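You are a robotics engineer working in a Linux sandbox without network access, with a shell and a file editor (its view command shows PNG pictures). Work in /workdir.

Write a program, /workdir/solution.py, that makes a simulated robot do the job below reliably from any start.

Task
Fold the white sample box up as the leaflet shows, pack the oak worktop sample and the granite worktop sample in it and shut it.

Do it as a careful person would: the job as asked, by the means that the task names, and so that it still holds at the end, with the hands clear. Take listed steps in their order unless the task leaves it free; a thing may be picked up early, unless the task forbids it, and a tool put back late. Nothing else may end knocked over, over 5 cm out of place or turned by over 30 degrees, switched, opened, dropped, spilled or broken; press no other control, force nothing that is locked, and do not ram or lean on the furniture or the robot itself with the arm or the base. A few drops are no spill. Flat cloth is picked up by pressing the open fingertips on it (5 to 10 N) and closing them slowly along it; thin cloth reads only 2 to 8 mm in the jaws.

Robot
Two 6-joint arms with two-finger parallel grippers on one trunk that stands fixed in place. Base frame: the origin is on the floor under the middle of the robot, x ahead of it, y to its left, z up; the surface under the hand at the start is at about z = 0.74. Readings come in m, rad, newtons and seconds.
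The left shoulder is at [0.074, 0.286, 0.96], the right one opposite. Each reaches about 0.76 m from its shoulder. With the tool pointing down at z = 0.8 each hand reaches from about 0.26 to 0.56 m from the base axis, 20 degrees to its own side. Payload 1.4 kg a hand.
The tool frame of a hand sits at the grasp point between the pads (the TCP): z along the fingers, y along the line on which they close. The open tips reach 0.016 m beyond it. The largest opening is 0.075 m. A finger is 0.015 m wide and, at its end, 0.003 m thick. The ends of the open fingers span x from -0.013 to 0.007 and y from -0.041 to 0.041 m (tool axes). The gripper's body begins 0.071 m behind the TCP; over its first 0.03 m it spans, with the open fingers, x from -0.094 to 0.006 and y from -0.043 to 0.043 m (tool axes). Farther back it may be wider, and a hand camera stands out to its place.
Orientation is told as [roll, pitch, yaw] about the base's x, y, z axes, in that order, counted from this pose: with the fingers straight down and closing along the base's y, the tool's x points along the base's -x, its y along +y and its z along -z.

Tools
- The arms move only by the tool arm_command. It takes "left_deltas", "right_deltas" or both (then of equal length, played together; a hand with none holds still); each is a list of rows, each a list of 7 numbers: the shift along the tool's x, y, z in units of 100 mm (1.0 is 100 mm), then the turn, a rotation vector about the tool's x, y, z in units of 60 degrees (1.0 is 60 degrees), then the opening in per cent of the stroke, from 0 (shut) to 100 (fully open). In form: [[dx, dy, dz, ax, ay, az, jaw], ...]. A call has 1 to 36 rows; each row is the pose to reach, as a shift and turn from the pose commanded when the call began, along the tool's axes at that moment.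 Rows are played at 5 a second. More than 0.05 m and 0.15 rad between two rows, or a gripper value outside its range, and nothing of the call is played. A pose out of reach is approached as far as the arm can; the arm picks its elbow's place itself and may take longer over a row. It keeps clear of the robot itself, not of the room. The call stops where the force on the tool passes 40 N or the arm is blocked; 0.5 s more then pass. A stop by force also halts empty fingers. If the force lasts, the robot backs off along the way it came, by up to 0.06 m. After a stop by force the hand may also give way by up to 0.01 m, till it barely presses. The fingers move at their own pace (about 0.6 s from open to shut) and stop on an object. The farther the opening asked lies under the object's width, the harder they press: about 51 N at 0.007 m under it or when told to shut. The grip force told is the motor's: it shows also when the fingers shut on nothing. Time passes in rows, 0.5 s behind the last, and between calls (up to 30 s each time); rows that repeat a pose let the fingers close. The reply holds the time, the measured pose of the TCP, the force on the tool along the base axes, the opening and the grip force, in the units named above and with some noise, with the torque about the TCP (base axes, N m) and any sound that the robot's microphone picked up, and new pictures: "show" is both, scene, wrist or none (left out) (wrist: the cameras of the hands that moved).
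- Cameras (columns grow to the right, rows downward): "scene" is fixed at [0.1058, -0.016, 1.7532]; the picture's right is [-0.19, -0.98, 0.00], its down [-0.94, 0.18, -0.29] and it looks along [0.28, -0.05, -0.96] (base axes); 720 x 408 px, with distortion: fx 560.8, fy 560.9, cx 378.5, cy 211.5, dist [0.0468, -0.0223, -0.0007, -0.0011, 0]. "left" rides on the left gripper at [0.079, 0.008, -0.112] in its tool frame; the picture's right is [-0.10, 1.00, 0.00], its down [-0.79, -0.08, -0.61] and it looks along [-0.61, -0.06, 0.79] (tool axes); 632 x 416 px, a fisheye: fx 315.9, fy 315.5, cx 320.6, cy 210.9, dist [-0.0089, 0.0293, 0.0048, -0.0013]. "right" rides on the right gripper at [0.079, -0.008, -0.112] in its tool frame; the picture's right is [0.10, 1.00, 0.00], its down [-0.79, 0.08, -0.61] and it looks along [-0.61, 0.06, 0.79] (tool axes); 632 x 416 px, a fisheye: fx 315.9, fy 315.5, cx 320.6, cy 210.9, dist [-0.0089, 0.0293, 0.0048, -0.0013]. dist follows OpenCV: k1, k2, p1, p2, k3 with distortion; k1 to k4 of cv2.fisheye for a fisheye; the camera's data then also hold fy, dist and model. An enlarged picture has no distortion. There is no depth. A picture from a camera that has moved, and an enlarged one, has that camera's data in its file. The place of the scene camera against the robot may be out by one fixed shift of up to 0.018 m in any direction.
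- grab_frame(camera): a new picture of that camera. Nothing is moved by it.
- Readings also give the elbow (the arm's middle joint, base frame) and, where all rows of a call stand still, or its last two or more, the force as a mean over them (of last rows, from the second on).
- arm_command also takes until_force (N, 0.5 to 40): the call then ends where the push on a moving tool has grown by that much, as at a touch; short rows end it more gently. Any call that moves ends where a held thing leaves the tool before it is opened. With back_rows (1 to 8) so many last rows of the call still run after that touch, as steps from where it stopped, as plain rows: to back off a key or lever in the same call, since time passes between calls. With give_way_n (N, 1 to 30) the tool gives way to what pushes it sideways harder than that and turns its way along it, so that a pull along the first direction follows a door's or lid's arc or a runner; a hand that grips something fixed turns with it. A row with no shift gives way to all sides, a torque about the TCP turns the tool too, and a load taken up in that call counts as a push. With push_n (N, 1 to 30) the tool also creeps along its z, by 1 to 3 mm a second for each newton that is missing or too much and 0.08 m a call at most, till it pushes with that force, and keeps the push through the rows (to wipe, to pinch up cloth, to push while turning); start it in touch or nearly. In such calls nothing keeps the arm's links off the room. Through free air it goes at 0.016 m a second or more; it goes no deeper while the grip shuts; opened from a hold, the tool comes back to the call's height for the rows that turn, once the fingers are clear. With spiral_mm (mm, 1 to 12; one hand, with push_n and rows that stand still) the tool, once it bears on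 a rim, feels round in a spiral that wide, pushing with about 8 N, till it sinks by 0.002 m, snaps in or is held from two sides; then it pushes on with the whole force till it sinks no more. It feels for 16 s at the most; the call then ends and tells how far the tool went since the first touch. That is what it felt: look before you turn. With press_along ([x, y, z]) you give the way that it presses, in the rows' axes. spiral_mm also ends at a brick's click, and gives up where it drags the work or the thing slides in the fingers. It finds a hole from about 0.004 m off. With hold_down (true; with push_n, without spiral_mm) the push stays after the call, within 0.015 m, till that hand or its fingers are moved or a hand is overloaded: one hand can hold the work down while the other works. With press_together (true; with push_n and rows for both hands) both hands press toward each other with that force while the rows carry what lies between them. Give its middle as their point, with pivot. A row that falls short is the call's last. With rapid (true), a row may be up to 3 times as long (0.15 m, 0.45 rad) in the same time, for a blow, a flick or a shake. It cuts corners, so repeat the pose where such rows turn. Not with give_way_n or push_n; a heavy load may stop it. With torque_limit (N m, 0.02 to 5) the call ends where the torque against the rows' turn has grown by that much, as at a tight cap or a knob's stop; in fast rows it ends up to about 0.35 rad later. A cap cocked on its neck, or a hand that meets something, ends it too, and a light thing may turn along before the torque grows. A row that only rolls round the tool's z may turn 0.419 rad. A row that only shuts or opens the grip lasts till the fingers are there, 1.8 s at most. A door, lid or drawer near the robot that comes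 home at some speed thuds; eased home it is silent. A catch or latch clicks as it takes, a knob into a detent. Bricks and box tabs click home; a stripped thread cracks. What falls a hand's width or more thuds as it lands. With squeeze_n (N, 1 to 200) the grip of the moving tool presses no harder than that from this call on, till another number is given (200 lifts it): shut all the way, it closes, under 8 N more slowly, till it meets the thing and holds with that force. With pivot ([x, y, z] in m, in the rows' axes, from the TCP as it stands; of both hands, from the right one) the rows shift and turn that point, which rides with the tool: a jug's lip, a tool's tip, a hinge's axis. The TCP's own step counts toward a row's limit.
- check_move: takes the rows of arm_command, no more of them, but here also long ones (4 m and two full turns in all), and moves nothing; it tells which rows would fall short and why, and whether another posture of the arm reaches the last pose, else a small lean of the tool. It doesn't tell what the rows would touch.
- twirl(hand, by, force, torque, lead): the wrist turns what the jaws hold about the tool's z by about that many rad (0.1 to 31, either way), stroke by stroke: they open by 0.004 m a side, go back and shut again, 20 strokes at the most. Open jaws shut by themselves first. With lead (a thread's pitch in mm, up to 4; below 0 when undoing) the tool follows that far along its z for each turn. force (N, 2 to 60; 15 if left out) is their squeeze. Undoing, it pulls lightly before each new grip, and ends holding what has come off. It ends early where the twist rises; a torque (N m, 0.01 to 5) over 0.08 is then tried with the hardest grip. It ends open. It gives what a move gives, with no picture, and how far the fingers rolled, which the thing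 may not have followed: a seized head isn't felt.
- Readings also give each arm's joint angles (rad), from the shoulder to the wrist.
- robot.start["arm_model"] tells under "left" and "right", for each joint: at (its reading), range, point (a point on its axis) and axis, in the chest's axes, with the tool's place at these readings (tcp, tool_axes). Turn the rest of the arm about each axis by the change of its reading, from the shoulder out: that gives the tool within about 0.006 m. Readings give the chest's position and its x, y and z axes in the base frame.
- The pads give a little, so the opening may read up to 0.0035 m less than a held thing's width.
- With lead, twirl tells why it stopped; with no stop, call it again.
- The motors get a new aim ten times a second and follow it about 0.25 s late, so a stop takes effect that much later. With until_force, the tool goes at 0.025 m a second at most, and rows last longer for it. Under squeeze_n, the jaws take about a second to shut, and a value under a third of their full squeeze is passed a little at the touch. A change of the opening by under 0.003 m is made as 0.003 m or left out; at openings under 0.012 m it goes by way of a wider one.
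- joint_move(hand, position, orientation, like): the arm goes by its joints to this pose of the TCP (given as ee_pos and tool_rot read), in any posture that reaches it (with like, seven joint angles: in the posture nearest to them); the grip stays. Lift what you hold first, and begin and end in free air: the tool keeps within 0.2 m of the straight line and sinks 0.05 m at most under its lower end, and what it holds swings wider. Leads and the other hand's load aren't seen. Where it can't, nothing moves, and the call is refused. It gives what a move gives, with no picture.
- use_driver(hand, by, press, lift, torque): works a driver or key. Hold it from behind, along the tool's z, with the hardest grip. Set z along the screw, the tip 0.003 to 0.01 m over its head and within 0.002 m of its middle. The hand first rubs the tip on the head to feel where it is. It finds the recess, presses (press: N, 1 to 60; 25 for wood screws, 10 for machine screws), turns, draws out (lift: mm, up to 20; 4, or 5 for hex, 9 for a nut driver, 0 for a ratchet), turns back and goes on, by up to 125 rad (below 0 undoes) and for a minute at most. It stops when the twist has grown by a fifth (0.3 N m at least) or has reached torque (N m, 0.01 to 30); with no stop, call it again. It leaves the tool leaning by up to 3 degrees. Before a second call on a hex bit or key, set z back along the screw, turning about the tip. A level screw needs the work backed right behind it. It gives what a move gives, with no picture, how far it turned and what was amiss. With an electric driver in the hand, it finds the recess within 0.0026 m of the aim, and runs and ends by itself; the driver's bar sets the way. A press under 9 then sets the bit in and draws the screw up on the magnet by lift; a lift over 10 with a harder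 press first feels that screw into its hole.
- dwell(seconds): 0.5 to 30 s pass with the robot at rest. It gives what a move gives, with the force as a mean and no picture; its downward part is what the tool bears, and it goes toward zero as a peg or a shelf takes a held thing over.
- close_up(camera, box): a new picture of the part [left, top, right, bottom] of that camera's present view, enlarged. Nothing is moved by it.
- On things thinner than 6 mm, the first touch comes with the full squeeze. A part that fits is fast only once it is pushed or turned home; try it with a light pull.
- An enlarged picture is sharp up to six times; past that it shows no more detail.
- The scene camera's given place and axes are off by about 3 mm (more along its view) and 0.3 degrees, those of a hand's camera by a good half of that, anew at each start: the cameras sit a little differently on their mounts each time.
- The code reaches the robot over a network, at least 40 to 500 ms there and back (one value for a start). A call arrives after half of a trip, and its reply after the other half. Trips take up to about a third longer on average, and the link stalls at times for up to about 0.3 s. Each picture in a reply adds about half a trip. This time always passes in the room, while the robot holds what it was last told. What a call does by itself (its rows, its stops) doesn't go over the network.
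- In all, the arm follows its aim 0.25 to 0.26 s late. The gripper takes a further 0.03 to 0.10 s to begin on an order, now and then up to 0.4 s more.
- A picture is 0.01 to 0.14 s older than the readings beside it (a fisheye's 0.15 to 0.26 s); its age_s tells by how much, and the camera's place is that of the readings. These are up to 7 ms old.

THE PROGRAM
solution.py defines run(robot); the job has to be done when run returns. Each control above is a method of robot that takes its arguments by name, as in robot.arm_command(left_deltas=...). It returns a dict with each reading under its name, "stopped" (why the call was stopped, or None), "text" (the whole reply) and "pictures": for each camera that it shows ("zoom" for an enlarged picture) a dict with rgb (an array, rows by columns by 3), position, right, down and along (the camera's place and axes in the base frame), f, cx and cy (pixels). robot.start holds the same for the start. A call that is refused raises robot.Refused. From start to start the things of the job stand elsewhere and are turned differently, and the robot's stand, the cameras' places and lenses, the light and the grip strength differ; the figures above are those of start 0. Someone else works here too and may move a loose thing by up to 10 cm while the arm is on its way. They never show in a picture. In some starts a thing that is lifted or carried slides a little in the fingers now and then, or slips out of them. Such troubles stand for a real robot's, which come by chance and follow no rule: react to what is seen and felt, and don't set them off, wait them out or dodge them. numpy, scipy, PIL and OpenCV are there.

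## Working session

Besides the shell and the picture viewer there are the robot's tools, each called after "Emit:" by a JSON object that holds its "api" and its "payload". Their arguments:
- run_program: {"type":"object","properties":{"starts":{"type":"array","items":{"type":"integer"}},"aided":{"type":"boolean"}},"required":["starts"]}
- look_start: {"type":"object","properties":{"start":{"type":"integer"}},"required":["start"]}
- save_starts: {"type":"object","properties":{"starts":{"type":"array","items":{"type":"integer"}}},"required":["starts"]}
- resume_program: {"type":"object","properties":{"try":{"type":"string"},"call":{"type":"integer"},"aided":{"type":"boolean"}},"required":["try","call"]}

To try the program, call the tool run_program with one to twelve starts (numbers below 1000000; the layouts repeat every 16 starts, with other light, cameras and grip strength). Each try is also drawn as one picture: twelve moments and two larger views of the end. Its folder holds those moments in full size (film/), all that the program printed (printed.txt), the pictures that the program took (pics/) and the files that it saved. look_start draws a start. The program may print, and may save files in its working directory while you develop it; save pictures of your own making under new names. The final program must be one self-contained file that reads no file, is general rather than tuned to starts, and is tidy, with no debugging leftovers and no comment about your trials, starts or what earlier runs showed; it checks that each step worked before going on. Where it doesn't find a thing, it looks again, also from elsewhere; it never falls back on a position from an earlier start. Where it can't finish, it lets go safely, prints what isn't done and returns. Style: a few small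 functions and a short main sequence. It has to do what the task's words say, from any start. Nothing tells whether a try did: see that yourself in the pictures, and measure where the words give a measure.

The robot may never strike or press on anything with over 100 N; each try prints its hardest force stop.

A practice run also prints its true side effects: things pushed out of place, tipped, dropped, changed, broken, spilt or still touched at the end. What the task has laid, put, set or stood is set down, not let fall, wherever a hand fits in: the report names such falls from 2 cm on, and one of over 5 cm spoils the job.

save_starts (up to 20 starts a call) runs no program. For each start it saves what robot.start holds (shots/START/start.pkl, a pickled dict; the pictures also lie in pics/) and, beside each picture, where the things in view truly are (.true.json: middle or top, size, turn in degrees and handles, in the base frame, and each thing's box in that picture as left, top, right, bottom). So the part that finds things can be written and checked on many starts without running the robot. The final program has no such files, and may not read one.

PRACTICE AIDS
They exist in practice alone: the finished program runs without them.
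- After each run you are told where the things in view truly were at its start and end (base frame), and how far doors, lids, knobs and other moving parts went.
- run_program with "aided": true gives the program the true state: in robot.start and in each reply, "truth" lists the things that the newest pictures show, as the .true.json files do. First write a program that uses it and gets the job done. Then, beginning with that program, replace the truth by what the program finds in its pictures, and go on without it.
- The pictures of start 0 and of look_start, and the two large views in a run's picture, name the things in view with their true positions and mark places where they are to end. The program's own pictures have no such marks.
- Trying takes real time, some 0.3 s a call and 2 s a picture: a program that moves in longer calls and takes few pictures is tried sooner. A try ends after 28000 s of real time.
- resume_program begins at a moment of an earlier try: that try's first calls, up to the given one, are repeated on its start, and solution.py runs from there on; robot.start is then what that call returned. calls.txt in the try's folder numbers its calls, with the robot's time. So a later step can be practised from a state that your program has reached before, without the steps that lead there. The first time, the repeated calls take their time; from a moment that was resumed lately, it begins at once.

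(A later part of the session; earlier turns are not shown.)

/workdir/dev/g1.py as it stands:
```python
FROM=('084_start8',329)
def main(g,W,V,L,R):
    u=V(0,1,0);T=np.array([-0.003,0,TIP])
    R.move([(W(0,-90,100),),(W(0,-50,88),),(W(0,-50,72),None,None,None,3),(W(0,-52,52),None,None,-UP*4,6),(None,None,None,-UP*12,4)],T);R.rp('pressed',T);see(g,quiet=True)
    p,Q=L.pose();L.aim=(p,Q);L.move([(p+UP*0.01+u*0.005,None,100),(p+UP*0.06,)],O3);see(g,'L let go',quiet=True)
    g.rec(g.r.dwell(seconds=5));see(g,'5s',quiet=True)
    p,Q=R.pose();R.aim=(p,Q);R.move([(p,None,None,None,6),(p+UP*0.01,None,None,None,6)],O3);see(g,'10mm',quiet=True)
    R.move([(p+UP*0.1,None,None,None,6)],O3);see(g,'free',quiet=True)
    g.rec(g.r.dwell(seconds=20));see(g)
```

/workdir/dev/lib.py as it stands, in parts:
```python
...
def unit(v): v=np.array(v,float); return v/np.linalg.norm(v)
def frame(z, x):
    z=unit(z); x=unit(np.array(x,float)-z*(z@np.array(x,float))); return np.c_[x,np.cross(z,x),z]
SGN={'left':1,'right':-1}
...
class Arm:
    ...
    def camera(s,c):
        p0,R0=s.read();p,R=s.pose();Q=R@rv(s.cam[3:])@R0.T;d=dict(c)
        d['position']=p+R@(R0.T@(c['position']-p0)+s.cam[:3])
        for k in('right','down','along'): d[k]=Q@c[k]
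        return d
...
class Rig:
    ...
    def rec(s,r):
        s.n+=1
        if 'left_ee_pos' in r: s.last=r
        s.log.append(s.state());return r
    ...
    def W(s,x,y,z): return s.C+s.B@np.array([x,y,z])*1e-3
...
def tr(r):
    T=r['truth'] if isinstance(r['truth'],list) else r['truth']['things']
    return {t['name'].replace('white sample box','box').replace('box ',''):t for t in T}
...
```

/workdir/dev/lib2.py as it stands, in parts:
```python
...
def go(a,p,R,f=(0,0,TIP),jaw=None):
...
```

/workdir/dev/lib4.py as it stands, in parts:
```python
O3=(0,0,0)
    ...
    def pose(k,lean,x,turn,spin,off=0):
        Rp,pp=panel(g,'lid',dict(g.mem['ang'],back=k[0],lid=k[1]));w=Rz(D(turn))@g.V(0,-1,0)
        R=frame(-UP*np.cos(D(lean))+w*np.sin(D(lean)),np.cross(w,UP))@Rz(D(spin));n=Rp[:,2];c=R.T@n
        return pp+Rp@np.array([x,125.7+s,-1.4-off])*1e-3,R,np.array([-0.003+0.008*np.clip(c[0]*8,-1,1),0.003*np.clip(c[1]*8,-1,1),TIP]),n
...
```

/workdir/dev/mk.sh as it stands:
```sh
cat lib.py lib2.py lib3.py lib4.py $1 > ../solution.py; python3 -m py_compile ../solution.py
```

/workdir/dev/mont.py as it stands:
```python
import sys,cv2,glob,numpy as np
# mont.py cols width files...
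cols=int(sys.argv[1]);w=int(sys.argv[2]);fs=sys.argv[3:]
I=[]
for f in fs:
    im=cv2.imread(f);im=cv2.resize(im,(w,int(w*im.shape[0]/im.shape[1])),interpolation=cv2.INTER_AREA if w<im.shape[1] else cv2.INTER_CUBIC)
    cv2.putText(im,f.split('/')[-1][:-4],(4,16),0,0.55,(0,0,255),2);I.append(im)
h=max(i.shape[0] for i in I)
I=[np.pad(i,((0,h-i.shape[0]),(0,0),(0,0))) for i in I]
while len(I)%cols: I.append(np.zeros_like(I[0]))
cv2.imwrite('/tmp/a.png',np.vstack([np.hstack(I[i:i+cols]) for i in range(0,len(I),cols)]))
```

View /tmp/a.png

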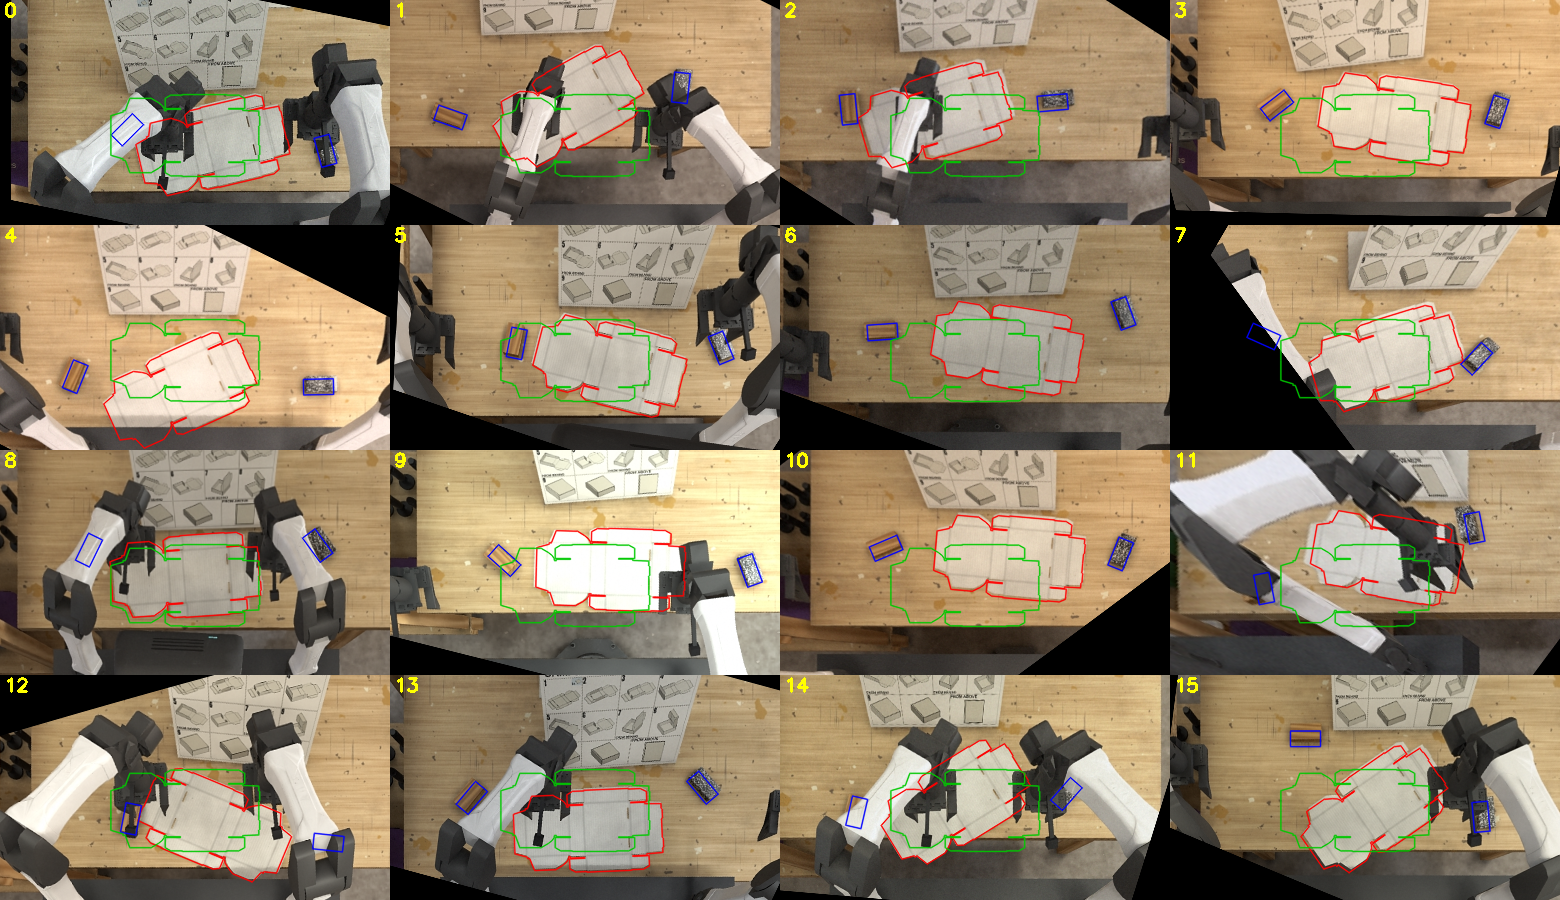

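```bash
cd /workdir/dev; python3 mont.py 4 400 $(for i in 0 4 9 11; do ls ../shots/$i/pics/*left.png ../shots/$i/pics/*right.png; done); grep -n "free\|dragged" ../runs/042_start8/printed.txt | cut -c1-110 | head -20; head -c 600 ../runs/042_start8/calls.txt; cat ../shots/0/pics/000_left.json | tr -d ' \n' | cut -c1-500
```

```text
2:[118] dragged moved [-35.7   5.1   1. ] -3 
4:[122] free moved [0. 0. 1.] 0 rs=80 rfe=-3 rbe=-3
6:[126] free moved [ 1. -0.  1.] 0 rfe=-4 rs=82 rbe=-4
8:[130] free moved [0. 0. 1.] 0 rs=83
13:[138] free moved [0. 0. 2.] 0 lfe=124 back=-2 lid=2 ls=89
15:[144] free moved [-7.8  5.3  2. ] -3 back=-0 lid=0 rfe=76 rs=82 top=1 lfe=67
17:[150] free moved [7.9 6.1 1. ] -2 rs=83 ls=84
19:[154] free moved [7.7 5.4 1. ] -1 
1 1.2 s joint_move
2 2.2 s joint_move
3 3.2 s arm_command
4 3.4 s grab_frame
5 4.8 s joint_move
6 5.6 s arm_command
7 5.8 s grab_frame
8 7.0 s joint_move
9 7.8 s arm_command
10 8.0 s grab_frame
11 9.3 s joint_move
12 10.1 s arm_command
13 10.3 s grab_frame
14 11.5 s joint_move
15 12.4 s arm_command
16 12.5 s grab_frame
17 13.8 s joint_move
18 14.6 s arm_command
19 14.8 s grab_frame
20 16.2 s joint_move
21 17.0 s arm_command
22 17.2 s grab_frame
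23 18.7 s joint_move
24 20.2 s joint_move
25 21.1 s arm_command
26 21.2 s grab_frame
27 22.6 s joint_move
28 23.4 s arm_command
29 23.6 s grab_frame
30{"position":[0.1884,0.059,1.0656],"right":[0.0999,0.9949,-0.0115],"down":[0.7871,-0.0718,0.6127],"along":[0.6088,-0.0703,-0.7902],"f":315.9,"cx":320.6,"cy":210.9,"fy":315.5,"dist":[-0.0089,0.0293,0.0048,-0.0013],"model":"fisheye","age_s":0.227}
```

View /tmp/a.png

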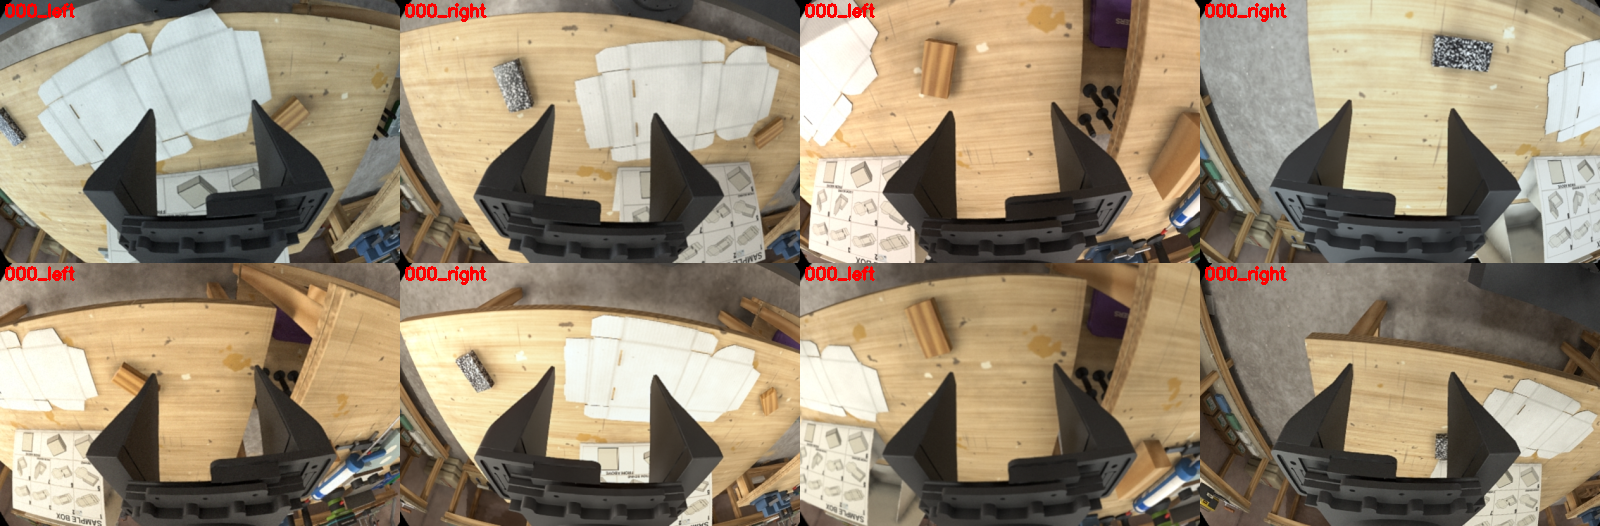

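```bash
cd /workdir/dev; cat > g2.py <<'E'
def main(g,W,V,L,R):
    out=[]
    for k,(dist,d) in enumerate(((0.17,(-0.2,0.8,1)),(0.33,(-0.3,1.3,1)))):
        for a in (L,R):
            z=-unit(np.array(d)*[1,SGN[a.h],1]);T=W(0,40,20);go(a,T-z*dist,frame(z,[-1,0,0]),O3,100)
        g.rec(g.r.dwell(seconds=0.5))
        for a in (L,R):
            r=g.rec(g.r.grab_frame(camera=a.h));out.append(dict(cam=a.camera(r['pictures'][a.h]),truth=tr(r),pivot=a.pose()[0],ang=dict(g.mem['ang']),C=g.C,B=g.B,hand=a.h))
    pickle.dump(out,open('views.pkl','wb'))
E
(echo "FROM=('070_start8',268)"; cat g2.py) > g1.py; sh mk.sh g1.py; sed -n 1,12p ../runs/070_start8/printed.txt | cut -c1-150; grep -n "^\[" ../runs/063_start8/printed.txt | tail -3 | cut -c1-150
```

```text
 plan lw d 28 to 60 left (213, 10, 1) m 0.27 c 44
[224] free moved [-2.   0.1  2. ] 0 lw=5.8
 plan lw d 28 to 66 left (213, 10, 1) m 0.27 c 44
[228] free moved [-2.1 -0.9  2. ] 0 lw=31.1
 plan lw d 34 to 125 left (213, 10, 1) m 0.26 c 43
[232] free moved [0. 0. 2.] 0 lw=58.7
 plan lw d 48 to 155 left (213, 10, 1) m 0.22 c 44
[236] free moved [0. 0. 2.] 0 lw=75.2
 plan lw d 52 to 155 left (213, 20, 1) m 0.27 c 38
[240] free moved [0. 0. 2.] 0 lw=79.6
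 plan lw d 52 to 155 left (213, 20, 1) m 0.27 c 38
[244] free moved [-1.   0.1  2. ] 0 lw=82.0
10:[196]  moved [0. 0. 1.] 0 top=89.4 inner=89.8
11:[198] free moved [0. 0. 2.] 0 top=90.0 inner=89.1
34:['stopped', 'text', 'time_s', 'left_ee_pos', 'left_tool_rot', 'left_force', 'left_mean force', 'left_ft_torque', 'left_opening', 'left_grasp_force'
```

Emit:
{"api": "resume_program", "payload": {"try": "070_start8", "call": 268, "aided": true}}

```text
start 8: the program ran to its end; ended at 660 s after 10 calls; force stops 0; side effects: none; picture: runs/086_start8/film.png
truly, at the start (base frame, m): white sample box middle [0.435, -0.031, 0.741], turned 4.0 degrees; oak worktop sample middle [0.518, 0.355, 0.75], turned 154.0 degrees; white sample box inside top [0.435, -0.03, 0.743], turned 4.0 degrees; granite worktop sample middle [0.533, -0.407, 0.75], turned 36.0 degrees; white sample box left lid wing middle [0.321, 0.162, 0.741], turned to 0.0 degrees (shut 90.0, open 0.0); white sample box left front ear middle [0.331, -0.141, 0.741], turned to -0.0 degrees (shut 90.0, open 0.0); white sample box lid middle [0.421, 0.165, 0.741], turned to 0.0 degrees (shut 90.0, open 0.0); white sample box lid flap middle [0.415, 0.257, 0.741], turned to 0.0 degrees (shut 90.0, open 0.0); white sample box inner wall middle [0.446, -0.188, 0.741], turned to 0.0 degrees (shut 90.0, open 0.0); white sample box wall top middle [0.444, -0.16, 0.741], turned to -0.0 degrees (shut 90.0, open 0.0); white sample box left back ear middle [0.317, 0.061, 0.741], turned to 0.0 degrees (shut 90.0, open 0.0); white sample box back wall middle [0.428, 0.07, 0.741], turned to -0.0 degrees (shut 90.0, open 0.0); white sample box front wall middle [0.442, -0.132, 0.741], turned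 to -0.0 degrees (shut 90.0, open 0.0); white sample box left side middle [0.324, -0.039, 0.741], turned to 0.0 degrees (shut 90.0, open 0.0); white sample box right lid wing middle [0.521, 0.176, 0.741], turned to 0.0 degrees (shut 90.0, open 0.0); white sample box right back ear middle [0.539, 0.077, 0.741], turned to 0.0 degrees (shut 90.0, open 0.0)
truly, at the end (base frame, m): white sample box middle [0.396, -0.039, 0.742], turned 5.0 degrees; oak worktop sample middle [0.518, 0.355, 0.75], turned 154.0 degrees; white sample box inside top [0.396, -0.037, 0.743], turned 5.0 degrees; granite worktop sample middle [0.533, -0.407, 0.75], turned 36.0 degrees; white sample box lid flap middle [0.369, 0.249, 0.742], turned to 0.3 degrees (shut 90.0, open 0.0); white sample box left lid wing middle [0.293, 0.153, 0.76], turned to 81.8 degrees (shut 90.0, open 0.0); white sample box wall top middle [0.402, -0.112, 0.791], turned to 90.0 degrees (shut 90.0, open 0.0); white sample box lid middle [0.378, 0.158, 0.741], turned to 0.0 degrees (shut 90.0, open 0.0); white sample box front wall middle [0.403, -0.115, 0.766], turned to 89.4 degrees (shut 90.0, open 0.0); white sample box right lid wing middle [0.461, 0.168, 0.76], turned to 82.8 degrees (shut 90.0, open 0.0); white sample box inner wall middle [0.402, -0.108, 0.766], turned to 89.2 degrees (shut 90.0, open 0.0); white sample box left side middle [0.309, -0.047, 0.766], turned to 89.2 degrees (shut 90.0, open 0.0); white sample box back wall middle [0.387, 0.062, 0.742], turned to -0.1 degrees (shut 90.0, open 0.0); white sample box left back ear middle [0.33, 0.03, 0.766], turned to 87.7 degrees (shut 90.0, open 0.0); white sample box right back ear middle [0.448, 0.043, 0.766], turned to 82.2 degrees (shut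 90.0, open 0.0); white sample box right side middle [0.482, -0.031, 0.766], turned to 89.2 degrees (shut 90.0, open 0.0)
truly, parts that move: white sample box left lid wing turns from 90 (shut) to 0 (open) degrees: 0 at the start, 0 to 81.8 on the way, 81.8 at the end; white sample box left front ear turns from 90 (shut) to 0 (open) degrees: -0 at the start, -0 to 89.6 on the way, 89.6 at the end; white sample box lid turns from 90 (shut) to 0 (open) degrees: 0 at the start, 0 to 0 on the way, 0 at the end; white sample box lid flap turns from 90 (shut) to 0 (open) degrees: 0 at the start, 0 to 0.3 on the way, 0.3 at the end; white sample box inner wall turns from 90 (shut) to 0 (open) degrees: 0 at the start, 0 to 89.2 on the way, 89.2 at the end; white sample box wall top turns from 90 (shut) to 0 (open) degrees: -0 at the start, -0 to 90 on the way, 90 at the end; white sample box left back ear turns from 90 (shut) to 0 (open) degrees: 0 at the start, 0 to 87.7 on the way, 87.7 at the end; white sample box back wall turns from 90 (shut) to 0 (open) degrees: -0 at the start, -0.1 to -0 on the way, -0.1 at the end
```

```bash
cd /workdir/dev; python3 mont.py 2 632 ../runs/086_start8/pics/*.png
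```

```text
(no output)
```

View /tmp/a.png

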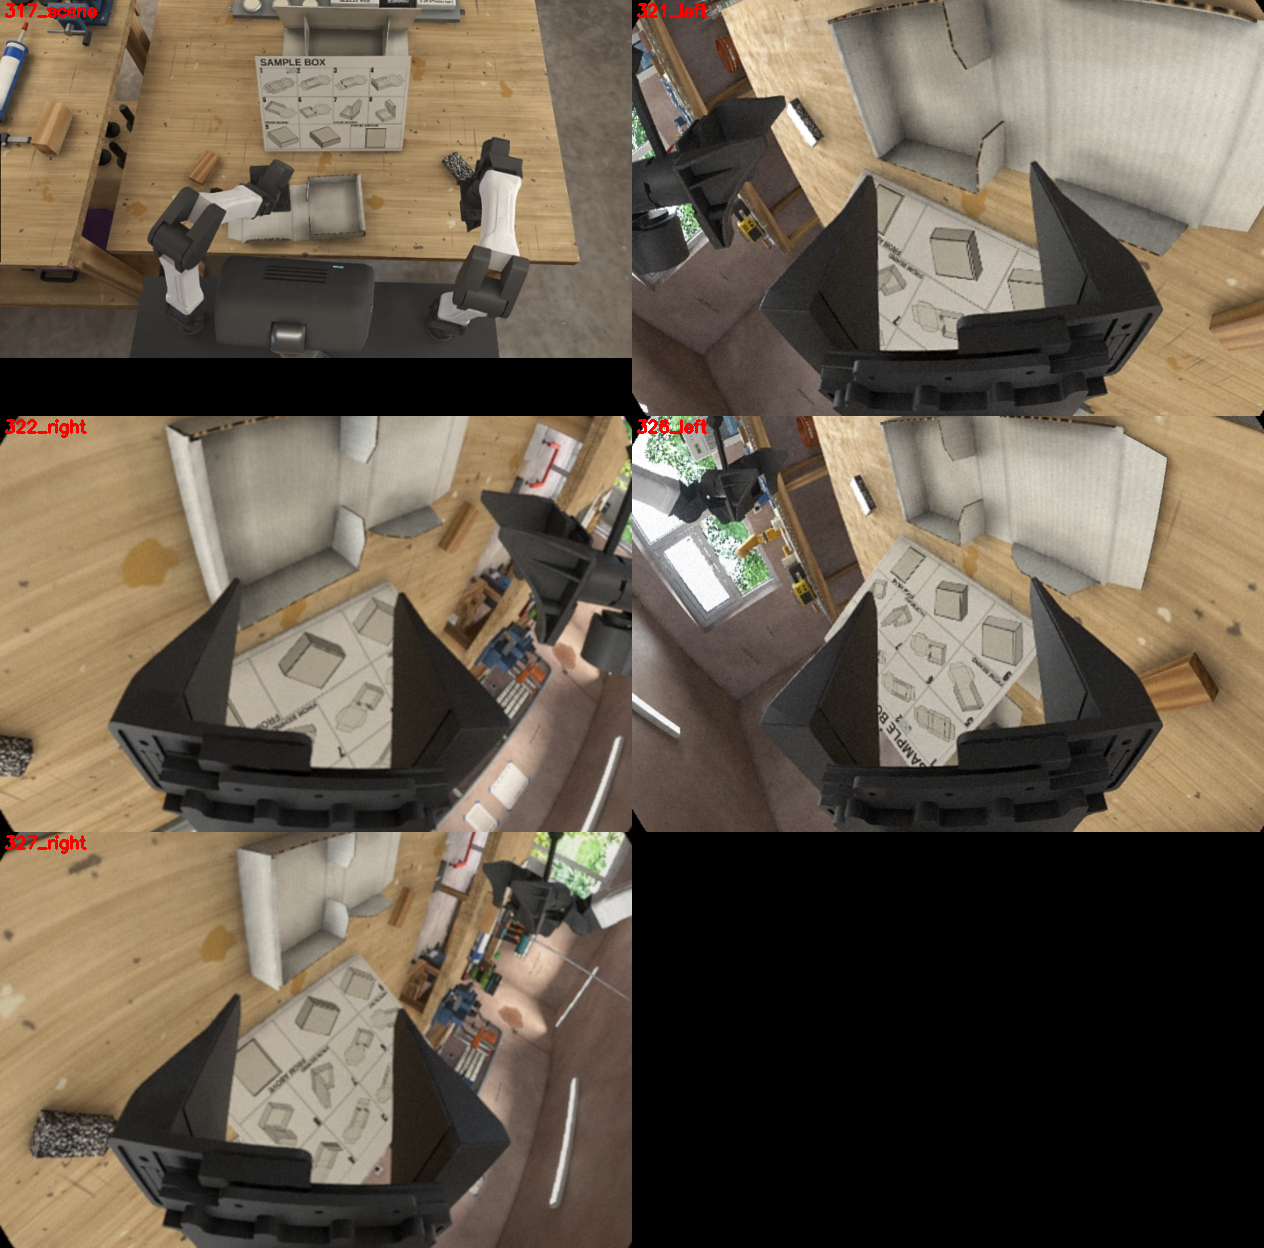

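```bash
cd /workdir/runs; for r in 044 059 060 061 062 066 083; do echo "== $r"; sed -n '/^FROM=/,$p' ${r}_start8/solution.py | cut -c1-330; done; cut -c1-170 044_start8/printed.txt | head -12;  cut -c1-200 062_start8/printed.txt | head -24
```

```text
== 044
FROM=('042_start8',130)
def main(g,W,V,L,R):
    go(R,W(0,-130,130),DOWN,jaw=40)
    hold(L,[(0,190,3),(-30,190,3),(0,215,3)],22,V(0,1,0))
    ear(g,R,'lfe');ear(g,R,'rfe');unhold(L)
    crease(g,'top',55,30,160,(-15,0,15))
    hold(L,[(0,215,3),(-30,215,3),(0,180,3)],22,V(0,1,0))
    raise_front(g,R);roll_over(g,R)
    park(R);g.zoom(W(0,-70,0),0.1)
== 059
FROM=('056_start8',189)
def snd(r): print([l[:200] for l in r['text'].split('\n') if 'sound' in l.lower() or 'click' in l.lower() or 'heard' in l.lower()],[k for k in r if 'sound' in k])
def main(g,W,V,L,R):
    a=R;u=V(0,1,0);O=(0,0,TIP);p,Q=a.pose();a.aim=(p,Q);P=p+Q@O
    def st(tag,r):
        a.rp(tag);snd(r);see(g,quiet=True)
    P=P+UP*0.008
    st('relax',a.move([(P,Q,0,-UP*3,3),(P,Q,0,-UP*3,2)]))
    st('sq35',a.move([(None,Q,0,-UP*3,6)],squeeze_n=35))
    st('sq200',a.move([(None,Q,0,-UP*3,6)],squeeze_n=200))
    st('down',a.move([(None,Q,0,-UP*18,6)],squeeze_n=200))
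    p,R=a.pose();a.aim=(p,R)
    a.move([(p,R,0,None,3),(p,R,40),(p,R,40,None,2),(p+UP*0.08,)],(0,0,0));see(g,'free')
== 060
FROM=('056_start8',189)
def snd(r):
    s=[l[:200] for l in r['text'].split('\n') if 'sound' in l.lower() or 'click' in l.lower() or 'heard' in l.lower()]
    if s: print(s,[k for k in r if 'sound' in k])
def main(g,W,V,L,R):
    a=R;u=V(0,1,0);O=(0,0,TIP);p,Q=a.pose();a.aim=(p,Q);P=p+Q@O
    def st(a,tag,r):
        a.rp(tag);snd(r);see(g,quiet=True)
    a.move([(P,Q,0,None,3),(P,Q,19,None,3),(P+UP*0.014,Q,19,None,3),(None,)])
    st(R,'grip',a.move([(None,Q,0,-UP*2,8)],squeeze_n=12))
    unhold(L)
    E=W(-58,-82,53);z=-u*np.sin(D(69))-UP*np.cos(D(69))
    Rl=frame(z,V(-1,0,0))
    go(L,E+u*0.05+UP*0.035,Rl,O,0)
    L.move([(E+u*0.03+UP*0.015,),(E+UP*0.015,),(None,),(E-UP*0.003,None,None,None,3),(None,)]);L.rp('touch');L.look()
    for F in(5,10,15,20):
        st(L,F,L.move([(E,None,None,-UP*F,3),(E,None,None,-UP*F,2)]))
    p,Q=L.pose();L.aim=(p,Q);L.move([(p,Q,None,None,4),(p+UP*0.01,),(p+UP*0.02+u*0.06,)],(0,0,0))
    p,R_=a.pose();a.aim=(p,R_)
    a.move([(p,R_,0,None,3),(p,R_,40),(p,R_,40,None,2),(p+UP*0.08,)],(0,0,0));see(g,'free')
== 061
FROM=('060_start8',196)
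def snd(r):
    s=[l[:200] for l in r['text'].split('\n') if 'sound' in l.lower() or 'click' in l.lower() or 'heard' in l.lower()]
    if s: print(s,[k for k in r if 'sound' in k])
def main(g,W,V,L,R):
    a=R;u=V(0,1,0)
    def st(a,tag,r):
        a.rp(tag);snd(r);print(r['right_opening'],r['right_grasp_force']);see(g,quiet=True)
    E=W(-58,-82,53)
    st(L,15,L.move([(E,None,None,-UP*18,4),(E,None,None,-UP*18,2)]))
    for j in(14.5,17,22,30):
        st(R,j,R.move([(None,None,j,-UP*3,6)],squeeze_n=6))
    st(R,0,R.move([(None,None,0,-UP*3,10)],squeeze_n=7))
    st(R,0,R.move([(None,None,0,-UP*3,8)],squeeze_n=200))
    p,Q=L.pose();L.aim=(p,Q);L.move([(p,Q,None,None,4),(p+UP*0.01,),(p+UP*0.02+u*0.06,)],(0,0,0))
    a.move([(None,None,70,None,6)]);see(g,'free')
== 062
FROM=('044_start8',145)
def main(g,W,V,L,R):
    unhold(L);crease_front(g,R)
    if g.mem['ang']['top']>35: roll_over(g,R)
== 066
FROM=('065_start8',208)
def main(g,W,V,L,R):
    u=V(0,1,0);unhold(R)
    av=[grip_pose(g,'rbe',dict(rbe=t),(130,117.3),(-1,0),0,1) for t in (100,130,160)]
    hold(R,[(0,-73,52),(-45,-73,52)],14,-u,avoid=av,bes=(35,25,45))
    ear(g,L,'rbe');unhold(R);park(R)
    crease(g,'lw',42,84,155,(213,200,226))
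    crease(g,'rw',42,84,155,(213,200,226))
    crease(g,'flap',43,90,168,(0,-20,20))
== 083
FROM=('070_start8',268)
def main(g,W,V,L,R):
    u=V(0,1,0);A=g.mem['ang']
    crease(g,'lw',42,87,170,(213,200,226))
    crease(g,'rw',42,87,170,(213,200,226))
    crease(g,'flap',43,50,108,(0,-20,20))
    hold(R,[(0,10,3)],14,-u,bes=(45,));raise_lid(g,L)
    G,f=push_lid(g,L,[(A['back'],0),(50,0),(70,0),(91,8)])
    L.move([G((70,0))[:2],G((36,0),10)[:2],(G((36,0),10)[0]+u*0.05,)],f);see(g);park(L);unhold(R);park(R)
    pack(g,R,(0.533,-0.407,0.75),36,38);park(R);see(g)
    close_lid(g,L,R)
 plan hold left (0, 0, 10, 1) m 0.61 c 56
 plan lfe right ((-130, -117.3), 0, -1) m 0.09 c 26
[139] free moved [0. 0. 2.] 0 lfe=87
 plan rfe right ((130, -117.3), 0, -1) m 0.32 c 29
[145] free moved [0. 0. 2.] 0 rfe=86
 plan top d 15 to 46 right (0, 10, 1) m 0.47 c 25
[151] free moved [8.1 2.7 1. ] -3 top=1
 plan top d 15 to 48 right (0, 10, 1) m 0.43 c 25
[155] free moved [7.9 3.1 2. ] -3 
 plan top d 15 to 48 right (0, 10, 1) m 0.37 c 26
[159] free moved [8.7 4.6 1. ] -3 
 plan top d 15 to 48 right (0, 10, 1) m 0.30 c 26
 plan inner right ((0, -175), -25, -1) m 0.34 c 28
 plan ls left ((-127, 10), 0, -1) m 0.46 c 62
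[151] under R tip [  -2.6 -167.7    3.7] F [ 1.6 -2.7 -2.2] rot [-0.1  0.8 -0.4] o 36.1
[153] under moved [-2.   0.1  4. ] 0 tilt 1 inner=1.9 top=2.3 front=2.9
 plan hold left (0, 0, 15, 0) m 0.65 c 66
[156] got R tip [  -0.5 -165.9   41.5] F [-2.  -0.5  1.7] rot [1.3 0.2 0.3] o 2.0
[157] held moved [1. 1. 8.] 0 tilt 4 inner=8.2 top=8.3 front=7.0 back=3.1
[158] (26, 50, 8, 0, 5) R tip [  -0.9 -115.7   31.8] F [-2.4 -6.1  3.4] rot [1.6 0.3 0.5] o 2.0
[159] held moved [1. 1. 1.] 0 inner=14.5 top=31.2 front=36.4
[160] (22, 102, 8, 0, 2) R tip [   0.1 -115.8   29.4] F [-2.8 -5.6  2.7] rot [-0.   0.1  0.6] o 2.0
[161] held moved [1. 1. 1.] 0 inner=11.1 top=92.7 front=27.9
[162] (84, 50, 0, 4.5, 3) R tip [ -0.1 -69.3  54.3] F [-2.9 -7.4  3.8] rot [1.4 0.1 0.5] o 2.0
[163] held moved [1. 1. 1.] 0 inner=-1.9 top=44.1 front=90.7 lfe=93.8 rfe=94.9
[165] free moved [1. 1. 1.] 0 top=47.5 front=44.8
[(47, 47), (32, 42), (18, 36), (8, 31), (0, 27), (-6, 23), (-5, 22), (-2, 19), (-1, 14)]
 plan fork right (0, -1) m 0.45 c 49
[167] want [  0.  -82.9  23.6] R tip [ -3.3 -83.8  20.9] F [-1.4 -0.6  4.6] rot [-0.1  0.6  0.2] o 47.2
[168]  moved [0. 0. 1.] 0 top=76.3 front=83.9 inner=6.8 lfe=92.7 rfe=94.7 ls=85.3 rs=84.7
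[169] want [  0.  -78.2  24.4] R tip [ -1.6 -75.9  26. ] F [-3.4 -3.8  9. ] rot [0.6 0.8 0.1] o 31.6
[170]  moved [0. 0. 1.] 0 top=97.8 inner=29.9 front=90.5 lfe=91.1 rfe=91.4 ls=91.2 rs=91.3
STOPPED stopped in row 5 (right hand): the held thing left the tool; the comma
[172] want [  0.  -78.2  24.4] R tip [ -2.  -77.   25.6] F [-4.  -7.3  9.3] rot [ 1.   0.8 -0.1] o 23.0
[173]  moved [0. 0. 1.] 0 top=98.4 inner=55.4 front=90.5 lfe=90.8 rfe=90.9 ls=91.2 rs=91.3
STOPPED stopped in row 2 (right hand): the held thing left the tool; the comma
```

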